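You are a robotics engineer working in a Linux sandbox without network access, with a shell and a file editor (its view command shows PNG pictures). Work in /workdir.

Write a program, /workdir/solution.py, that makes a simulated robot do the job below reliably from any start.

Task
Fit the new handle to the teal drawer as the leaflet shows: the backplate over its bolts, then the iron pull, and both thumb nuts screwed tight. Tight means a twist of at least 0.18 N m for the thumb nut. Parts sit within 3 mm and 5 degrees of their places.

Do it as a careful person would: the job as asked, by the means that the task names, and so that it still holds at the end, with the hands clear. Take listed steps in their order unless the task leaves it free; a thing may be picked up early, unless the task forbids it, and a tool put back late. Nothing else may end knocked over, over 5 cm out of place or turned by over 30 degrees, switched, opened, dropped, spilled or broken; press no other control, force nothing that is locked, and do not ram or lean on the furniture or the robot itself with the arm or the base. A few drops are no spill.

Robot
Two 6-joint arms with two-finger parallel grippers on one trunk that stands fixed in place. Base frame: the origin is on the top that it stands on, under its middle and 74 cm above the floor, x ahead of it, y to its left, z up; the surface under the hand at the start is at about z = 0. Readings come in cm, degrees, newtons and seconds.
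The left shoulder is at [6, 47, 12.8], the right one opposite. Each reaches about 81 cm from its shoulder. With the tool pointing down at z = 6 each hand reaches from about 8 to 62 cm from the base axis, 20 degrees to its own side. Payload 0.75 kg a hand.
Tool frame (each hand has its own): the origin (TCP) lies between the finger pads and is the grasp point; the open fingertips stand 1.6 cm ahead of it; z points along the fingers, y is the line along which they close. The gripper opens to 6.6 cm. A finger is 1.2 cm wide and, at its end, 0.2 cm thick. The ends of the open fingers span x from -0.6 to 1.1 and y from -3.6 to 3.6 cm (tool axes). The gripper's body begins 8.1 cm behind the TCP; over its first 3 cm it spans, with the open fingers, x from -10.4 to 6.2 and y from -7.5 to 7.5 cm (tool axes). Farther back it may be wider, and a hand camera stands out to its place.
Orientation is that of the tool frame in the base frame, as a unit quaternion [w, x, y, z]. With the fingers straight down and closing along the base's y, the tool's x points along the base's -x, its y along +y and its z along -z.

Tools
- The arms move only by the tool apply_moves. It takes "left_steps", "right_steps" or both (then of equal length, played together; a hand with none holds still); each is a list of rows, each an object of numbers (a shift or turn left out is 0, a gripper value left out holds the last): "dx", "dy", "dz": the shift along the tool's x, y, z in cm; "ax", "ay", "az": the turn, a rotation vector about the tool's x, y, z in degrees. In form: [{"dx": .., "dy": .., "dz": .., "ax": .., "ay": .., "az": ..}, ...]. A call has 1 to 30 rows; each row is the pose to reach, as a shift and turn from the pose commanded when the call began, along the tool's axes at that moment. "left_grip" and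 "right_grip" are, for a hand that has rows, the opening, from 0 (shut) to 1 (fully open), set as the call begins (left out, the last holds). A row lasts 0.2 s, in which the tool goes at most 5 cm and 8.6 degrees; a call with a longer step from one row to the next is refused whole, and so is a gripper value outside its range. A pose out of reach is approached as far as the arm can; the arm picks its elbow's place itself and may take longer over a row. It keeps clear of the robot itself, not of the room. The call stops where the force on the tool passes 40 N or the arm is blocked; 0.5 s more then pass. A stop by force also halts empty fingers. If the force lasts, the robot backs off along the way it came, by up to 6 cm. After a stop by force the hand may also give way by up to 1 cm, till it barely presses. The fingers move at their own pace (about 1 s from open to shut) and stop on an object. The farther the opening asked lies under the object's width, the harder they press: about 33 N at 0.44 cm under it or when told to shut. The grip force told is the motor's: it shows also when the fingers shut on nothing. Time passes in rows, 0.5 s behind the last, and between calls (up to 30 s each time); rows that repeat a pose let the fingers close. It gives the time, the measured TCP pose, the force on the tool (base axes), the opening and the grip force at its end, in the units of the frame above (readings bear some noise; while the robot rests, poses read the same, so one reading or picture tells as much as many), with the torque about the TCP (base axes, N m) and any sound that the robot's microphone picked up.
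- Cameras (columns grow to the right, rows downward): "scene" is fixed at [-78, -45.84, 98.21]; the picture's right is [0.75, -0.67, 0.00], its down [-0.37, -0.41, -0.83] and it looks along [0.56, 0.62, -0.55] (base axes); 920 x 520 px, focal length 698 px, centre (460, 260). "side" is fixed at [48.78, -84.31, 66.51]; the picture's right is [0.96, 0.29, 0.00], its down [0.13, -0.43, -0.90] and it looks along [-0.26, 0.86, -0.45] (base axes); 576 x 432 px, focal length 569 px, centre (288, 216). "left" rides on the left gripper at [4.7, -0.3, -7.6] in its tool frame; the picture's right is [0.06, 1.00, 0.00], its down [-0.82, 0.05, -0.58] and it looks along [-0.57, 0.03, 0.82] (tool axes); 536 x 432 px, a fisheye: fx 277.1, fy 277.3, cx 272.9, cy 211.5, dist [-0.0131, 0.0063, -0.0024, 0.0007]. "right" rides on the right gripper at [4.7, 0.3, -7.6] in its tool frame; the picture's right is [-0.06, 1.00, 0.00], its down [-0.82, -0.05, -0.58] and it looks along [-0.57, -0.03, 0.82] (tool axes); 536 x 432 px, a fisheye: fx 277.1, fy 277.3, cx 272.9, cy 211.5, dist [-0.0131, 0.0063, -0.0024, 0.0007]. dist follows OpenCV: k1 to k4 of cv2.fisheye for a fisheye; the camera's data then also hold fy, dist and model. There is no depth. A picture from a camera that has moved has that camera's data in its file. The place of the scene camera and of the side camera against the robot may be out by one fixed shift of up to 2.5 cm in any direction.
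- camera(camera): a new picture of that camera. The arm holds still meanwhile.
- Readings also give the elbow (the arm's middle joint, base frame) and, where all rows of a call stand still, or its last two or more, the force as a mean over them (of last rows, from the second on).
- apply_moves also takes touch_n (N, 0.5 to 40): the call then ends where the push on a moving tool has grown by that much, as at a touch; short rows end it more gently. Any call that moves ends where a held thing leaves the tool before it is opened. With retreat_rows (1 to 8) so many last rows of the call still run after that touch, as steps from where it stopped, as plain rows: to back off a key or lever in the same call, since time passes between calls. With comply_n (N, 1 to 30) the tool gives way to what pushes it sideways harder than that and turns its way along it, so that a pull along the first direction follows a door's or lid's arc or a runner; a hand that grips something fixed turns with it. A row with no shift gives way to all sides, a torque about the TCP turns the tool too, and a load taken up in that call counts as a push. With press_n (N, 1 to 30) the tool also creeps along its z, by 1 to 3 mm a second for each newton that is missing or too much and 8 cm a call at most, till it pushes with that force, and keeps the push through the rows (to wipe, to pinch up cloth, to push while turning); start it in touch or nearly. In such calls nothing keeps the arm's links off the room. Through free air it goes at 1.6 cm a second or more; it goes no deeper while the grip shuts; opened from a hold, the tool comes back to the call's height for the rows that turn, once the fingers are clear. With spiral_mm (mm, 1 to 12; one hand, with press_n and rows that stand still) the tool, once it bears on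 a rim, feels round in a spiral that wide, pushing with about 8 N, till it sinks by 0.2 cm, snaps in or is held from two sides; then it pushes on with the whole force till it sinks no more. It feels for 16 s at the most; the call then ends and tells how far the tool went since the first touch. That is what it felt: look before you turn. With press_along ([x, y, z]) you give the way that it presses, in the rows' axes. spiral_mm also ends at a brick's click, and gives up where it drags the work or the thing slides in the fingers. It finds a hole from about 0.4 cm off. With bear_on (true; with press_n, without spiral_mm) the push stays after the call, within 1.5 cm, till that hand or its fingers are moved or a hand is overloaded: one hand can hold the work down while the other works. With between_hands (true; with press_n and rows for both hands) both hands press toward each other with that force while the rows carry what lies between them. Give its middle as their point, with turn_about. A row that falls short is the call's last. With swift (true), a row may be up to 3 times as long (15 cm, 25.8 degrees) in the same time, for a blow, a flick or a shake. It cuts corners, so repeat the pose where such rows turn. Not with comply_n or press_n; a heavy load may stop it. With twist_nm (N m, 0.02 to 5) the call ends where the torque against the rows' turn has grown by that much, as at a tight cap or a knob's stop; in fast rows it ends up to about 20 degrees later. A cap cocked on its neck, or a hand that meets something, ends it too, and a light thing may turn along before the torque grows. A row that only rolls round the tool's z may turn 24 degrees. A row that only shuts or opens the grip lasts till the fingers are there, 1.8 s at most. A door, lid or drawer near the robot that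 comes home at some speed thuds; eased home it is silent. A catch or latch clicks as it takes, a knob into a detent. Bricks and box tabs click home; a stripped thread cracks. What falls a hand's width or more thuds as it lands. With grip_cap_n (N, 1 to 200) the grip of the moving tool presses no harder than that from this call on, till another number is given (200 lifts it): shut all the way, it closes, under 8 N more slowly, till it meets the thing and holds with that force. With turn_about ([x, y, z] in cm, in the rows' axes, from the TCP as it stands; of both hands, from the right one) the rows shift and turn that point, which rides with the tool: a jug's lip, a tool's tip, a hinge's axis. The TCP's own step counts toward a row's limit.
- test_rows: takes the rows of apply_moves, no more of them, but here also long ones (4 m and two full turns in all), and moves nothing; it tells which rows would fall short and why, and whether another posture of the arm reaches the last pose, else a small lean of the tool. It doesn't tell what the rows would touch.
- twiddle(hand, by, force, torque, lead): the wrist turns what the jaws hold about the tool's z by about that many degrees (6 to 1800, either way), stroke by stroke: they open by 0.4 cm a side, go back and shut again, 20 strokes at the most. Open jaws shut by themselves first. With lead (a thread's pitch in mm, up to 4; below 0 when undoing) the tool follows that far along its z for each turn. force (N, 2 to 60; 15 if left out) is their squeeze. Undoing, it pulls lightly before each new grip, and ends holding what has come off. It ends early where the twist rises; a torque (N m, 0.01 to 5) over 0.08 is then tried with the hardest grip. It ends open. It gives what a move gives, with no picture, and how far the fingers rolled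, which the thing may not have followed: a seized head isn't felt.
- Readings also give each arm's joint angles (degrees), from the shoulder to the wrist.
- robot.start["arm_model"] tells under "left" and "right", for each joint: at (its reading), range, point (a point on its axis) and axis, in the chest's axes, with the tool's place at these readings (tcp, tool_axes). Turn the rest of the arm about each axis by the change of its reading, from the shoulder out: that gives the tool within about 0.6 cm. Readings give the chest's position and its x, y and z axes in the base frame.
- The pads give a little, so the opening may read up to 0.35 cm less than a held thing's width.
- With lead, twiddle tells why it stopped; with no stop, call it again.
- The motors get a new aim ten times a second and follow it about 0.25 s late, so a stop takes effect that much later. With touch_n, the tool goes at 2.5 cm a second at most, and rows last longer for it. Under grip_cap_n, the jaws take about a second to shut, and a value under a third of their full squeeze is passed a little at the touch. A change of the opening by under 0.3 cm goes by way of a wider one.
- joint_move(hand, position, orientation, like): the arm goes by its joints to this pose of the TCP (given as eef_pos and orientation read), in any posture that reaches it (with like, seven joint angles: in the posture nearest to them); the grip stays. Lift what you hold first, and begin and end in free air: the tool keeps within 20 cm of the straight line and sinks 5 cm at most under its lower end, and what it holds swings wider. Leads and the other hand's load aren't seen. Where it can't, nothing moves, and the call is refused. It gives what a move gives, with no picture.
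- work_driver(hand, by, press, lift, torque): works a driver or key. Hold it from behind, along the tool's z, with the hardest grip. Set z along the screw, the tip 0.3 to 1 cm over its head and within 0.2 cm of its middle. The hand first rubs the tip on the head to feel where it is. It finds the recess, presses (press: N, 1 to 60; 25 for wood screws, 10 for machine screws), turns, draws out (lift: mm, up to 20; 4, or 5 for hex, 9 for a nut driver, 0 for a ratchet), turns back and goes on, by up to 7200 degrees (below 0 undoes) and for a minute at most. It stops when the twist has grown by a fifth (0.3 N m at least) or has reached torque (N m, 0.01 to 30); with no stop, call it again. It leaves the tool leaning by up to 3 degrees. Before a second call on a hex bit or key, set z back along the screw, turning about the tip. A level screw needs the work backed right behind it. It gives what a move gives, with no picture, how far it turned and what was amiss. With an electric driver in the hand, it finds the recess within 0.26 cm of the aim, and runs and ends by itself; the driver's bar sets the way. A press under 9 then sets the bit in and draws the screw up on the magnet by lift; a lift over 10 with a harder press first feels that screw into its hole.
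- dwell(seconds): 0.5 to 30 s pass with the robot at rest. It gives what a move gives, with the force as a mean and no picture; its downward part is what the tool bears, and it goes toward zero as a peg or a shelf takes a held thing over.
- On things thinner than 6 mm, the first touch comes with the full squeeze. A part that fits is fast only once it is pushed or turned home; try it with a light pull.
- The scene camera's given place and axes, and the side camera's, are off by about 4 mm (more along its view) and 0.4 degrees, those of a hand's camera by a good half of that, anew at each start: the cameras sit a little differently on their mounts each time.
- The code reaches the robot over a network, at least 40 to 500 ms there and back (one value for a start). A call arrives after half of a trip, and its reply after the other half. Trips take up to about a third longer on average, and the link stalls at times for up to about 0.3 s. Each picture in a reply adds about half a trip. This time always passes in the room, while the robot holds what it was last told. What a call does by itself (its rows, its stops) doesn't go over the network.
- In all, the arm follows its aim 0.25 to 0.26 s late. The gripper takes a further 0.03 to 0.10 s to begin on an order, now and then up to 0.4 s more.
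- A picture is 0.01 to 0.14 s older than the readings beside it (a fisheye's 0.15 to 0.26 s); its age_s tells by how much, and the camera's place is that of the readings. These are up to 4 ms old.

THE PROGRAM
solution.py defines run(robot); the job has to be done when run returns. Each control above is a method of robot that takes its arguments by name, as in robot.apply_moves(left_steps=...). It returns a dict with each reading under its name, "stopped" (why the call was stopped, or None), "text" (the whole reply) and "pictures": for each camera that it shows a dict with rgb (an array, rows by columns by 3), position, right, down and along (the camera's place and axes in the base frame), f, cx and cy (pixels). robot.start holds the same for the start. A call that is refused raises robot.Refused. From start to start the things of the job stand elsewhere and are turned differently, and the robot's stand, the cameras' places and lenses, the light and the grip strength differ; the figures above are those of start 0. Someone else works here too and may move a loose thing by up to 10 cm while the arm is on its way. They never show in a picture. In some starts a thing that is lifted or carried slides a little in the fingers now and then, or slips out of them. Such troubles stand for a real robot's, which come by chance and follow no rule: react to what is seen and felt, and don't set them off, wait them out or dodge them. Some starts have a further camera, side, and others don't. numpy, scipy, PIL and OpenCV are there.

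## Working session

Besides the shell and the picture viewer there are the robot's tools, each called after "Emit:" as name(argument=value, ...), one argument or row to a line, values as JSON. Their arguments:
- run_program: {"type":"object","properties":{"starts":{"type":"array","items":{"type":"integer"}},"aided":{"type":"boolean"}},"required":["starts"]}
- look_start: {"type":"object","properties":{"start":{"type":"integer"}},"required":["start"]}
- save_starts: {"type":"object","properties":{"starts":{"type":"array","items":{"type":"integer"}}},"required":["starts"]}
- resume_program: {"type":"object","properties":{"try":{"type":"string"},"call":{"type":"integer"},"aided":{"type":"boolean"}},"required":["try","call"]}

Start 0 reads:
t: 0.0
left_eef_pos: [27.39, 31.66, 34.3]
left_orientation: [-0.005, 0.001, 1.0, 0.004]
left_wrist_force: [-0.1, 0.8, 0.0]
left_torque: [0.0, 0.01, 0.0]
left_gripper_width: 6.59
left_grip_force: 0.1
left_joint angles: [35.7, -13.8, 0.0, 82.4, 0.0, 112.1, 35.6]
left_elbow: [4.9, 47.78, 43.4]
right_eef_pos: [30.11, -47.0, 32.54]
right_orientation: [-0.004, 0.0, 1.0, 0.0]
right_wrist_force: [0.6, 0.4, 0.0]
right_torque: [-0.06, 0.0, 0.01]
right_gripper_width: 6.59
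right_grip_force: 0.0
right_joint angles: [0.0, -19.2, 0.0, 90.8, 0.0, 108.8, 0.0]
right_elbow: [1.8, -46.99, 43.09]
chest position: [-0.0, 0.02, 12.78]
chest axes: [[1.0, 0.0, 0.0], [0.0, 1.0, 0.0], [0.0, 0.0, 1.0]]
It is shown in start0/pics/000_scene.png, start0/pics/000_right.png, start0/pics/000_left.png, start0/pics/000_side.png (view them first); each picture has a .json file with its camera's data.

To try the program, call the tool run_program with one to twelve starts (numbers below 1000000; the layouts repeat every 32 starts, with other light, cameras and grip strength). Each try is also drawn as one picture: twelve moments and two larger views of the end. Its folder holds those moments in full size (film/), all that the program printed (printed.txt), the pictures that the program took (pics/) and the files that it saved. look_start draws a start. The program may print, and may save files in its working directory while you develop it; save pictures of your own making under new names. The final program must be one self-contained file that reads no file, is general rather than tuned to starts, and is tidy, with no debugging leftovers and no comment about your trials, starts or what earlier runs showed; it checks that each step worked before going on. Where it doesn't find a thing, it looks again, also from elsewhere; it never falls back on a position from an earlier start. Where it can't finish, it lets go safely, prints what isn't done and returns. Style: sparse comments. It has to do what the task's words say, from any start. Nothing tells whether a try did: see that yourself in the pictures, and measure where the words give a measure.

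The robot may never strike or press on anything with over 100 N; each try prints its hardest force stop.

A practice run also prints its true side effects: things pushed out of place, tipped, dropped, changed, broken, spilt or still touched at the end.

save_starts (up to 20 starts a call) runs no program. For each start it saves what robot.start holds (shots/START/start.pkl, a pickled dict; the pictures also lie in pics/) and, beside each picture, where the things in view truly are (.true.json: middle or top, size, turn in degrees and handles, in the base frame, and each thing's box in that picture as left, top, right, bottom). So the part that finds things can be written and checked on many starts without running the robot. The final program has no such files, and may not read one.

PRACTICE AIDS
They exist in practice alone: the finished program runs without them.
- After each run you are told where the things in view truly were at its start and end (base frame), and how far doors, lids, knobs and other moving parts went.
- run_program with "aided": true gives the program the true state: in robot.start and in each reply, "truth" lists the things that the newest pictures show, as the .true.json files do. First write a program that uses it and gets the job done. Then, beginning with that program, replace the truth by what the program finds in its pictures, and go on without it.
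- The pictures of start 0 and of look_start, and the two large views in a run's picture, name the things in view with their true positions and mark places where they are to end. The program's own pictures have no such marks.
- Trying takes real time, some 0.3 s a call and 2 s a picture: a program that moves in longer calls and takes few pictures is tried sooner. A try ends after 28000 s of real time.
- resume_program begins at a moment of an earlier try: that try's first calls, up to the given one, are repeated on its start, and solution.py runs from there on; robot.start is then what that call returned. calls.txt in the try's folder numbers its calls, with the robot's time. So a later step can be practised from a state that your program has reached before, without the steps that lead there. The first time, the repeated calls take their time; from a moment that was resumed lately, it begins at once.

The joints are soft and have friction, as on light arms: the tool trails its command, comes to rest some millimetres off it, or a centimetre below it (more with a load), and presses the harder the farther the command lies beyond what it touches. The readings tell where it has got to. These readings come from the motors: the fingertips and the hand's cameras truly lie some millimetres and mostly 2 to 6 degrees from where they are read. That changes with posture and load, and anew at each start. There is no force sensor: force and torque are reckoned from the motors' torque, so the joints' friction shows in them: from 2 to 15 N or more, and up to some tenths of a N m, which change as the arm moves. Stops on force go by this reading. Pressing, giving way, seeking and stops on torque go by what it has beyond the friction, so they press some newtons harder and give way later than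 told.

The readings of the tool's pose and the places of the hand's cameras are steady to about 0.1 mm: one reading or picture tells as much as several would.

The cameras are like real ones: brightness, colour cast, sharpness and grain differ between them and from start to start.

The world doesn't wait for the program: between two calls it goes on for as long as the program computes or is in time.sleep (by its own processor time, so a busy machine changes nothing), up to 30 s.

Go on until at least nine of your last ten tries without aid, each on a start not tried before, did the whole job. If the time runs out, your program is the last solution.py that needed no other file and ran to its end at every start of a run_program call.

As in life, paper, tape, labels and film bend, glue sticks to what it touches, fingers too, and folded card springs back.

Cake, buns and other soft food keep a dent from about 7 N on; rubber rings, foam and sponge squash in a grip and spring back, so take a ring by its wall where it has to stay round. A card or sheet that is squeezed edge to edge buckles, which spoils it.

```bash
cd /workdir; ls -laR . | head -50; cat start0/pics/*.json; nproc; python3 -c "import cv2, scipy, numpy; print(cv2.__version__, scipy.__version__, numpy.__version__)"; pip list 2>/dev/null
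```

```text
.:
total 16
drwxr-xr-x  4 agent agent 4096 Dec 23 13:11 .
drwxr-xr-x 22 root  root  4096 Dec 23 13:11 ..
drwxr-xr-x  2 agent agent 4096 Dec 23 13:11 pics
drwxr-xr-x  3 agent agent 4096 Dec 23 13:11 start0

./pics:
total 8
drwxr-xr-x 2 agent agent 4096 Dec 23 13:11 .
drwxr-xr-x 4 agent agent 4096 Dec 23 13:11 ..

./start0:
total 12
drwxr-xr-x 3 agent agent 4096 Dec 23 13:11 .
drwxr-xr-x 4 agent agent 4096 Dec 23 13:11 ..
drwxr-xr-x 2 agent agent 4096 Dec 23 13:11 pics

./start0/pics:
total 1676
drwxr-xr-x 2 agent agent   4096 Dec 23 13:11 .
drwxr-xr-x 3 agent agent   4096 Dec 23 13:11 ..
-rw-r--r-- 1 agent agent    271 Jan  1  1970 000_left.json
-rw-r--r-- 1 agent agent 330991 Jan  1  1970 000_left.png
-rw-r--r-- 1 agent agent    273 Jan  1  1970 000_right.json
-rw-r--r-- 1 agent agent 333201 Jan  1  1970 000_right.png
-rw-r--r-- 1 agent agent    193 Jan  1  1970 000_scene.json
-rw-r--r-- 1 agent agent 632158 Jan  1  1970 000_scene.png
-rw-r--r-- 1 agent agent    192 Jan  1  1970 000_side.json
-rw-r--r-- 1 agent agent 385662 Jan  1  1970 000_side.png
{"position": [22.85, 31.36, 41.98], "right": [-0.0589, 0.9982, 0.0084], "down": [0.8237, 0.0438, 0.5654], "along": [0.564, 0.0402, -0.8248], "f": 277.1, "cx": 272.9, "cy": 211.5, "fy": 277.3, "dist": [-0.0131, 0.0063, -0.0024, 0.0007], "model": "fisheye", "age_s": 0.181}{"position": [25.5, -46.78, 40.18], "right": [0.0599, 0.9982, -0.0023], "down": [0.8225, -0.048, 0.5669], "along": [0.5657, -0.0359, -0.8238], "f": 277.1, "cx": 272.9, "cy": 211.5, "fy": 277.3, "dist": [-0.0131, 0.0063, -0.0024, 0.0007], "model": "fisheye", "age_s": 0.221}{"position": [-78.0, -45.84, 98.21], "right": [0.7459, -0.6661, 0.0], "down": [-0.3684, -0.4124, -0.8332], "along": [0.555, 0.6214, -0.553], "f": 698.2, "cx": 460.0, "cy": 260.0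, "age_s": 0.09}{"position": [48.78, -84.31, 66.51], "right": [0.9566, 0.2916, 0.0], "down": [0.13, -0.4266, -0.8951], "along": [-0.261, 0.8562, -0.4459], "f": 568.7, "cx": 288.0, "cy": 216.0, "age_s": 0.119}2
4.12.0 1.16.1 2.3.5
```

View /workdir/start0/pics/000_scene.png

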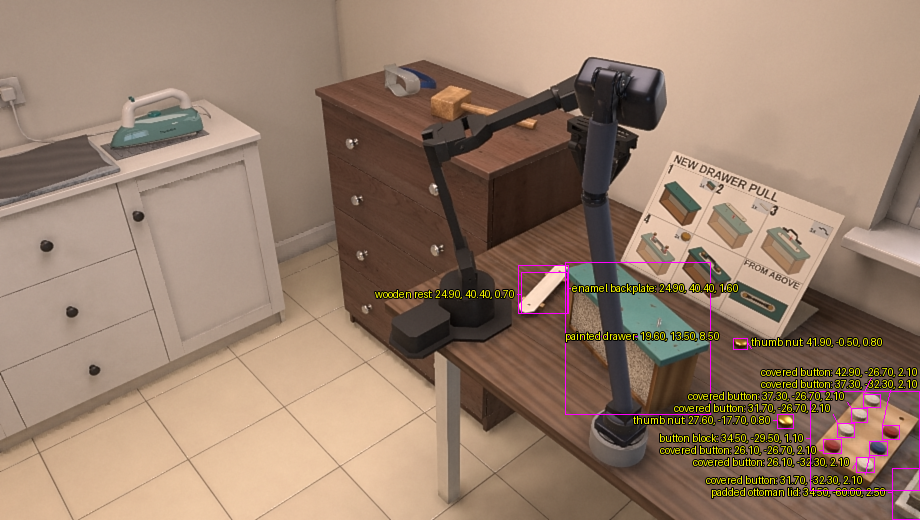

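View /workdir/start0/pics/000_right.png

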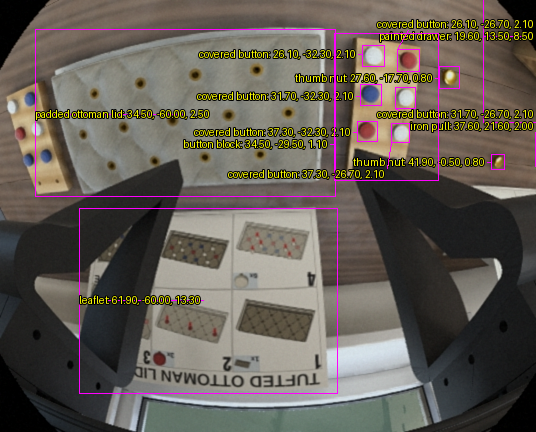

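View /workdir/start0/pics/000_left.png

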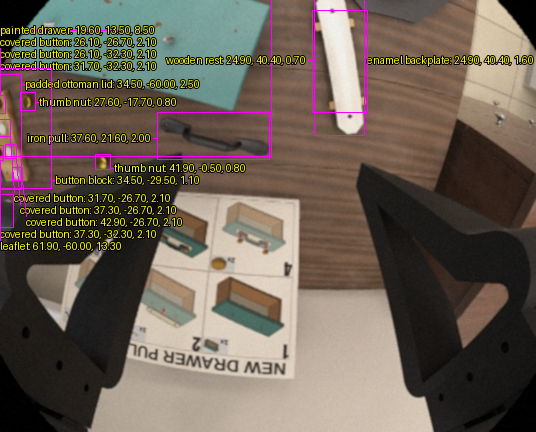

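View /workdir/start0/pics/000_side.png

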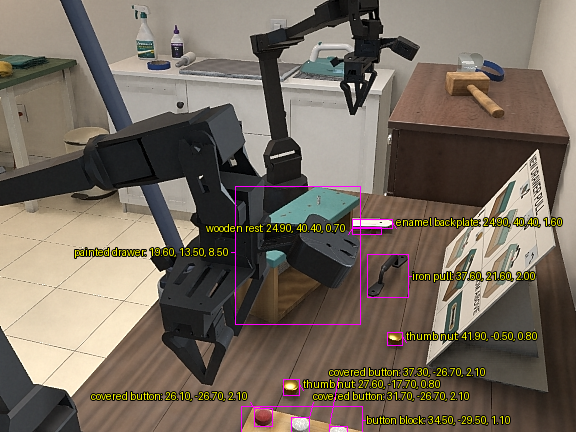

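Emit:
save_starts(
  starts=[0,1,2,3,4,5,6,7,8,9,10,11,12,13,14,15],
)

```text
shots/0: start.pkl, pics/000_scene.true.json, pics/000_right.true.json, pics/000_left.true.json, pics/000_side.true.json
shots/1: start.pkl, pics/000_scene.true.json, pics/000_right.true.json, pics/000_left.true.json, pics/000_side.true.json
shots/2: start.pkl, pics/000_scene.true.json, pics/000_right.true.json, pics/000_left.true.json, pics/000_side.true.json
shots/3: start.pkl, pics/000_scene.true.json, pics/000_right.true.json, pics/000_left.true.json, pics/000_side.true.json
shots/4: start.pkl, pics/000_scene.true.json, pics/000_right.true.json, pics/000_left.true.json, pics/000_side.true.json
shots/5: start.pkl, pics/000_scene.true.json, pics/000_right.true.json, pics/000_left.true.json, pics/000_side.true.json
shots/6: start.pkl, pics/000_scene.true.json, pics/000_right.true.json, pics/000_left.true.json, pics/000_side.true.json
shots/7: start.pkl, pics/000_scene.true.json, pics/000_right.true.json, pics/000_left.true.json, pics/000_side.true.json
shots/8: start.pkl, pics/000_scene.true.json, pics/000_right.true.json, pics/000_left.true.json, pics/000_side.true.json
shots/9: start.pkl, pics/000_scene.true.json, pics/000_right.true.json, pics/000_left.true.json, pics/000_side.true.json
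shots/10: start.pkl, pics/000_scene.true.json, pics/000_right.true.json, pics/000_left.true.json, pics/000_side.true.json
shots/11: start.pkl, pics/000_scene.true.json, pics/000_right.true.json, pics/000_left.true.json, pics/000_side.true.json
shots/12: start.pkl, pics/000_scene.true.json, pics/000_right.true.json, pics/000_left.true.json, pics/000_side.true.json
shots/13: start.pkl, pics/000_scene.true.json, pics/000_right.true.json, pics/000_left.true.json, pics/000_side.true.json
shots/14: start.pkl, pics/000_scene.true.json, pics/000_right.true.json, pics/000_left.true.json, pics/000_side.true.json
shots/15: start.pkl, pics/000_scene.true.json, pics/000_right.true.json, pics/000_left.true.json, pics/000_side.true.json
```

Emit:
save_starts(
  starts=[16,17,18,19,20,21,22,23,24,25,26,27,28,29,30,31],
)

```text
shots/16: start.pkl, pics/000_scene.true.json, pics/000_right.true.json, pics/000_left.true.json, pics/000_side.true.json
shots/17: start.pkl, pics/000_scene.true.json, pics/000_right.true.json, pics/000_left.true.json, pics/000_side.true.json
shots/18: start.pkl, pics/000_scene.true.json, pics/000_right.true.json, pics/000_left.true.json, pics/000_side.true.json
shots/19: start.pkl, pics/000_scene.true.json, pics/000_right.true.json, pics/000_left.true.json, pics/000_side.true.json
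shots/20: start.pkl, pics/000_scene.true.json, pics/000_right.true.json, pics/000_left.true.json, pics/000_side.true.json
shots/21: start.pkl, pics/000_scene.true.json, pics/000_right.true.json, pics/000_left.true.json, pics/000_side.true.json
shots/22: start.pkl, pics/000_scene.true.json, pics/000_right.true.json, pics/000_left.true.json, pics/000_side.true.json
shots/23: start.pkl, pics/000_scene.true.json, pics/000_right.true.json, pics/000_left.true.json, pics/000_side.true.json
shots/24: start.pkl, pics/000_scene.true.json, pics/000_right.true.json, pics/000_left.true.json, pics/000_side.true.json
shots/25: start.pkl, pics/000_scene.true.json, pics/000_right.true.json, pics/000_left.true.json, pics/000_side.true.json
shots/26: start.pkl, pics/000_scene.true.json, pics/000_right.true.json, pics/000_left.true.json, pics/000_side.true.json
shots/27: start.pkl, pics/000_scene.true.json, pics/000_right.true.json, pics/000_left.true.json, pics/000_side.true.json
shots/28: start.pkl, pics/000_scene.true.json, pics/000_right.true.json, pics/000_left.true.json, pics/000_side.true.json
shots/29: start.pkl, pics/000_scene.true.json, pics/000_right.true.json, pics/000_left.true.json, pics/000_side.true.json
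shots/30: start.pkl, pics/000_scene.true.json, pics/000_right.true.json, pics/000_left.true.json, pics/000_side.true.json
shots/31: start.pkl, pics/000_scene.true.json, pics/000_right.true.json, pics/000_left.true.json, pics/000_side.true.json
```

```bash
cd /workdir; ls -R shots/0; python3 -c "
import pickle, json
d=pickle.load(open('shots/0/start.pkl','rb'))
for k,v in d.items():
    if k=='pictures':
        for c,p in v.items(): print(c,{a:(b if a!='rgb' else b.shape) for a,b in p.items()})
    else: print(k,':',v)
"; for c in scene left; do python3 -m json.tool --compact shots/0/pics/000_$c.true.json; done
```

```text
shots/0:
pics
start.pkl

shots/0/pics:
000_left.json
000_left.png
000_left.true.json
000_right.json
000_right.png
000_right.true.json
000_scene.json
000_scene.png
000_scene.true.json
000_side.json
000_side.png
000_side.true.json
stopped : None
text : t: 0.0
left_eef_pos: [27.39, 31.66, 34.3]
left_orientation: [-0.005, 0.001, 1.0, 0.004]
left_wrist_force: [-0.1, 0.8, 0.0]
left_torque: [0.0, 0.01, 0.0]
left_gripper_width: 6.59
left_grip_force: 0.1
left_joint angles: [35.7, -13.8, 0.0, 82.4, 0.0, 112.1, 35.6]
left_elbow: [4.9, 47.78, 43.4]
right_eef_pos: [30.11, -47.0, 32.54]
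right_orientation: [-0.004, 0.0, 1.0, 0.0]
right_wrist_force: [0.6, 0.4, 0.0]
right_torque: [-0.06, 0.0, 0.01]
right_gripper_width: 6.59
right_grip_force: 0.0
right_joint angles: [0.0, -19.2, 0.0, 90.8, 0.0, 108.8, 0.0]
right_elbow: [1.8, -46.99, 43.09]
chest position: [-0.0, 0.02, 12.78]
chest axes: [[1.0, 0.0, 0.0], [0.0, 1.0, 0.0], [0.0, 0.0, 1.0]]
t : 0.0
left_eef_pos : [27.39, 31.66, 34.3]
left_orientation : [-0.005, 0.001, 1.0, 0.004]
left_wrist_force : [-0.1, 0.8, 0.0]
left_torque : [0.0, 0.01, 0.0]
left_gripper_width : 6.59
left_grip_force : 0.1
left_joint angles : [35.7, -13.8, 0.0, 82.4, 0.0, 112.1, 35.6]
left_elbow : [4.9, 47.78, 43.4]
right_eef_pos : [30.11, -47.0, 32.54]
right_orientation : [-0.004, 0.0, 1.0, 0.0]
right_wrist_force : [0.6, 0.4, 0.0]
right_torque : [-0.06, 0.0, 0.01]
right_gripper_width : 6.59
right_grip_force : 0.0
right_joint angles : [0.0, -19.2, 0.0, 90.8, 0.0, 108.8, 0.0]
right_elbow : [1.8, -46.99, 43.09]
chest position : [-0.0, 0.02, 12.78]
chest axes : [[1.0, 0.0, 0.0], [0.0, 1.0, 0.0], [0.0, 0.0, 1.0]]
scene {'position': array([-78.  , -45.84,  98.21]), 'right': array([ 0.7459, -0.6661,  0.    ]), 'down': array([-0.3684, -0.4124, -0.8332]), 'along': array([ 0.555 ,  0.6214, -0.553 ]), 'f': 698.2, 'cx': 460.0, 'cy': 260.0, 'age_s': 0.09, 'rgb': (520, 920, 3)}
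right {'position': array([ 25.5 , -46.78,  40.18]), 'right': array([ 0.0599,  0.9982, -0.0023]), 'down': array([ 0.8225, -0.048 ,  0.5669]), 'along': array([ 0.5657, -0.0359, -0.8238]), 'f': 277.1, 'cx': 272.9, 'cy': 211.5, 'fy': 277.3, 'dist': array([-0.0131,  0.0063, -0.0024,  0.0007]), 'model': 'fisheye', 'age_s': 0.221, 'rgb': (432, 536, 3)}
left {'position': array([22.85, 31.36, 41.98]), 'right': array([-0.0589,  0.9982,  0.0084]), 'down': array([0.8237, 0.0438, 0.5654]), 'along': array([ 0.564 ,  0.0402, -0.8248]), 'f': 277.1, 'cx': 272.9, 'cy': 211.5, 'fy': 277.3, 'dist': array([-0.0131,  0.0063, -0.0024,  0.0007]), 'model': 'fisheye', 'age_s': 0.181, 'rgb': (432, 536, 3)}
side {'position': array([ 48.78, -84.31,  66.51]), 'right': array([0.9566, 0.2916, 0.    ]), 'down': array([ 0.13  , -0.4266, -0.8951]), 'along': array([-0.261 ,  0.8562, -0.4459]), 'f': 568.7, 'cx': 288.0, 'cy': 216.0, 'age_s': 0.119, 'rgb': (432, 576, 3)}
arm_model : {'left': {'at': [35.69, -13.75, 0.0, 82.39, -0.05, 112.14, 35.57], 'range': [[-175.0, 175.0], [-104.0, 70.0], [0.0, 0.0], [2.0, 178.0], [-175.0, 175.0], [-105.0, 126.0], [-175.0, 175.0]], 'point': [[6.0, 47.0, -4.8], [6.0, 47.0, 0.0], [6.0, 47.0, 0.0], [4.91, 47.79, 30.56], [20.03, 36.92, 37.84], [27.6, 31.49, 41.49], [27.49, 31.58, 31.01]], 'axis': [[0.0, 0.0, -1.0], [0.5833, 0.8122, 0.0], [0.0, 0.0, 0.0], [0.5833, 0.8122, 0.0], [-0.7564, 0.5433, -0.3642], [0.5831, 0.8124, 0.0008], [0.0106, -0.0086, 0.9999]], 'slides': [False, False, False, False, False, False, False], 'tcp': [27.4, 31.66, 21.51], 'tool_axes': [[-1.0, 0.001, 0.0098], [0.001, 1.0, 0.0086], [-0.0098, 0.0086, -0.9999]]}, 'right': {'at': [0.03, -19.15, 0.0, 90.83, -0.03, 108.82, -0.02], 'range': [[-175.0, 175.0], [-104.0, 70.0], [0.0, 0.0], [2.0, 178.0], [-175.0, 175.0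], [-105.0, 126.0], [-175.0, 175.0]], 'point': [[6.0, -47.0, -4.8], [6.0, -47.0, 0.0], [6.0, -47.0, 0.0], [1.78, -47.0, 30.3], [20.77, -46.99, 36.58], [30.26, -46.99, 39.73], [30.17, -46.99, 29.25]], 'axis': [[0.0, 0.0, 1.0], [-0.0005, 1.0, 0.0], [0.0, 0.0, 0.0], [-0.0005, 1.0, 0.0], [0.9493, 0.0005, 0.3144], [-0.0003, 1.0, -0.0006], [-0.0087, -0.0006, -1.0]], 'slides': [False, False, False, False, False, False, False], 'tcp': [30.1, -47.0, 19.75], 'tool_axes': [[-1.0, 0.0001, 0.0079], [0.0001, 1.0, -0.0006], [-0.0079, -0.0006, -1.0]]}}
{"time_s":0.0,"things":[{"name":"painted drawer","centre":[19.6,13.5,8.5],"size":[32.0,11.2,16.9],"yaw":73.0,"tilt":0,"foot_top_z":[0.0,16.9],"box":[565,262,710,414]},{"name":"enamel backplate","centre":[24.9,40.4,1.6],"size":[21.6,4.0,0.4],"yaw":16.0,"tilt":0,"foot_top_z":[1.4,1.8],"box":[518,265,568,313]},{"name":"iron pull","centre":[37.6,21.6,2.0],"size":[18.4,2.4,3.9],"yaw":75.0,"tilt":0,"foot_top_z":[0.0,4.0]},{"name":"thumb nut","centre":[27.6,-17.7,0.8],"size":[2.6,2.6,1.6],"yaw":-36.0,"tilt":0,"foot_top_z":[0.0,1.6],"box":[777,414,793,428]},{"name":"thumb nut","centre":[41.9,-0.5,0.8],"size":[2.6,2.6,1.6],"yaw":10.0,"tilt":0,"foot_top_z":[0.0,1.6],"box":[733,338,747,349]},{"name":"covered button","centre":[31.7,-32.3,2.1],"size":[2.6,2.6,3.0],"yaw":90.0,"tilt":0,"foot_top_z":[0.6,3.6],"box":[869,441,887,455]},{"name":"covered button","centre":[26.1,-32.3,2.1],"size":[2.6,2.6,3.0],"yaw":90.0,"tilt":0,"foot_top_z":[0.6,3.6],"box":[856,457,874,472]},{"name":"padded ottoman lid","centre":[34.5,-60.0,2.5],"size":[42.4,23.4,5.0],"yaw":-90.0,"tilt":0,"foot_top_z":[0.0,5.0],"box":[892,468,920,519]},{"name":"covered button","centre":[37.3,-32.3,2.1],"size":[2.6,2.6,3.0],"yaw":90.0,"tilt":0,"foot_top_z":[0.6,3.6],"box":[882,425,899,439]},{"name":"wooden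 rest","centre":[24.9,40.4,0.7],"size":[5.6,16.0,1.4],"yaw":-74.0,"tilt":0,"foot_top_z":[0.0,1.4],"box":[521,272,567,313]},{"name":"covered button","centre":[31.7,-26.7,2.1],"size":[2.6,2.6,3.0],"yaw":90.0,"tilt":0,"foot_top_z":[0.6,3.6],"box":[837,423,854,437]},{"name":"button block","centre":[34.5,-29.5,1.1],"size":[10.0,21.5,2.2],"yaw":-90.0,"tilt":0,"foot_top_z":[0.0,2.2],"box":[810,391,919,490]},{"name":"covered button","centre":[26.1,-26.7,2.1],"size":[2.6,2.6,3.0],"yaw":90.0,"tilt":0,"foot_top_z":[0.6,3.6],"box":[823,439,841,453]},{"name":"covered button","centre":[37.3,-26.7,2.1],"size":[2.6,2.6,3.0],"yaw":90.0,"tilt":0,"foot_top_z":[0.6,3.6],"box":[851,408,867,422]},{"name":"covered button","centre":[42.9,-26.7,2.1],"size":[2.6,2.6,3.0],"yaw":90.0,"tilt":0,"foot_top_z":[0.6,3.6],"box":[863,394,880,407]},{"name":"leaflet","centre":[61.9,-60.0,13.3],"size":[42.0,19.3,26.5],"yaw":-90.0,"tilt":0,"foot_top_z":[0.0,26.5]}]}
{"time_s":0.0,"things":[{"name":"painted drawer","centre":[19.6,13.5,8.5],"size":[32.0,11.2,16.9],"yaw":73.0,"tilt":0,"foot_top_z":[0.0,16.9],"box":[-35,-90,271,156]},{"name":"enamel backplate","centre":[24.9,40.4,1.6],"size":[21.6,4.0,0.4],"yaw":16.0,"tilt":0,"foot_top_z":[1.4,1.8],"box":[314,-9,364,135]},{"name":"iron pull","centre":[37.6,21.6,2.0],"size":[18.4,2.4,3.9],"yaw":75.0,"tilt":0,"foot_top_z":[0.0,4.0],"box":[157,112,269,159]},{"name":"thumb nut","centre":[27.6,-17.7,0.8],"size":[2.6,2.6,1.6],"yaw":-36.0,"tilt":0,"foot_top_z":[0.0,1.6],"box":[20,92,35,110]},{"name":"thumb nut","centre":[41.9,-0.5,0.8],"size":[2.6,2.6,1.6],"yaw":10.0,"tilt":0,"foot_top_z":[0.0,1.6],"box":[95,154,110,169]},{"name":"covered button","centre":[31.7,-32.3,2.1],"size":[2.6,2.6,3.0],"yaw":90.0,"tilt":0,"foot_top_z":[0.6,3.6],"box":[-14,122,-3,139]},{"name":"covered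 button","centre":[26.1,-32.3,2.1],"size":[2.6,2.6,3.0],"yaw":90.0,"tilt":0,"foot_top_z":[0.6,3.6],"box":[-21,99,-8,117]},{"name":"padded ottoman lid","centre":[34.5,-60.0,2.5],"size":[42.4,23.4,5.0],"yaw":-90.0,"tilt":0,"foot_top_z":[0.0,5.0],"box":[-38,74,21,189]},{"name":"covered button","centre":[37.3,-32.3,2.1],"size":[2.6,2.6,3.0],"yaw":90.0,"tilt":0,"foot_top_z":[0.6,3.6],"box":[-7,145,3,160]},{"name":"wooden rest","centre":[24.9,40.4,0.7],"size":[5.6,16.0,1.4],"yaw":-74.0,"tilt":0,"foot_top_z":[0.0,1.4],"box":[312,10,367,112]},{"name":"covered button","centre":[31.7,-26.7,2.1],"size":[2.6,2.6,3.0],"yaw":90.0,"tilt":0,"foot_top_z":[0.6,3.6],"box":[-3,119,10,136]},{"name":"button block","centre":[34.5,-29.5,1.1],"size":[10.0,21.5,2.2],"yaw":-90.0,"tilt":0,"foot_top_z":[0.0,2.2],"box":[-31,68,51,188]},{"name":"covered button","centre":[26.1,-26.7,2.1],"size":[2.6,2.6,3.0],"yaw":90.0,"tilt":0,"foot_top_z":[0.6,3.6],"box":[-9,95,5,113]},{"name":"covered button","centre":[37.3,-26.7,2.1],"size":[2.6,2.6,3.0],"yaw":90.0,"tilt":0,"foot_top_z":[0.6,3.6],"box":[5,144,16,158]},{"name":"covered button","centre":[42.9,-26.7,2.1],"size":[2.6,2.6,3.0],"yaw":90.0,"tilt":0,"foot_top_z":[0.6,3.6],"box":[12,167,22,180]},{"name":"leaflet","centre":[61.9,-60.0,13.3],"size":[42.0,19.3,26.5],"yaw":-90.0,"tilt":0,"foot_top_z":[0.0,26.5],"box":[-38,194,13,227]}]}
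```

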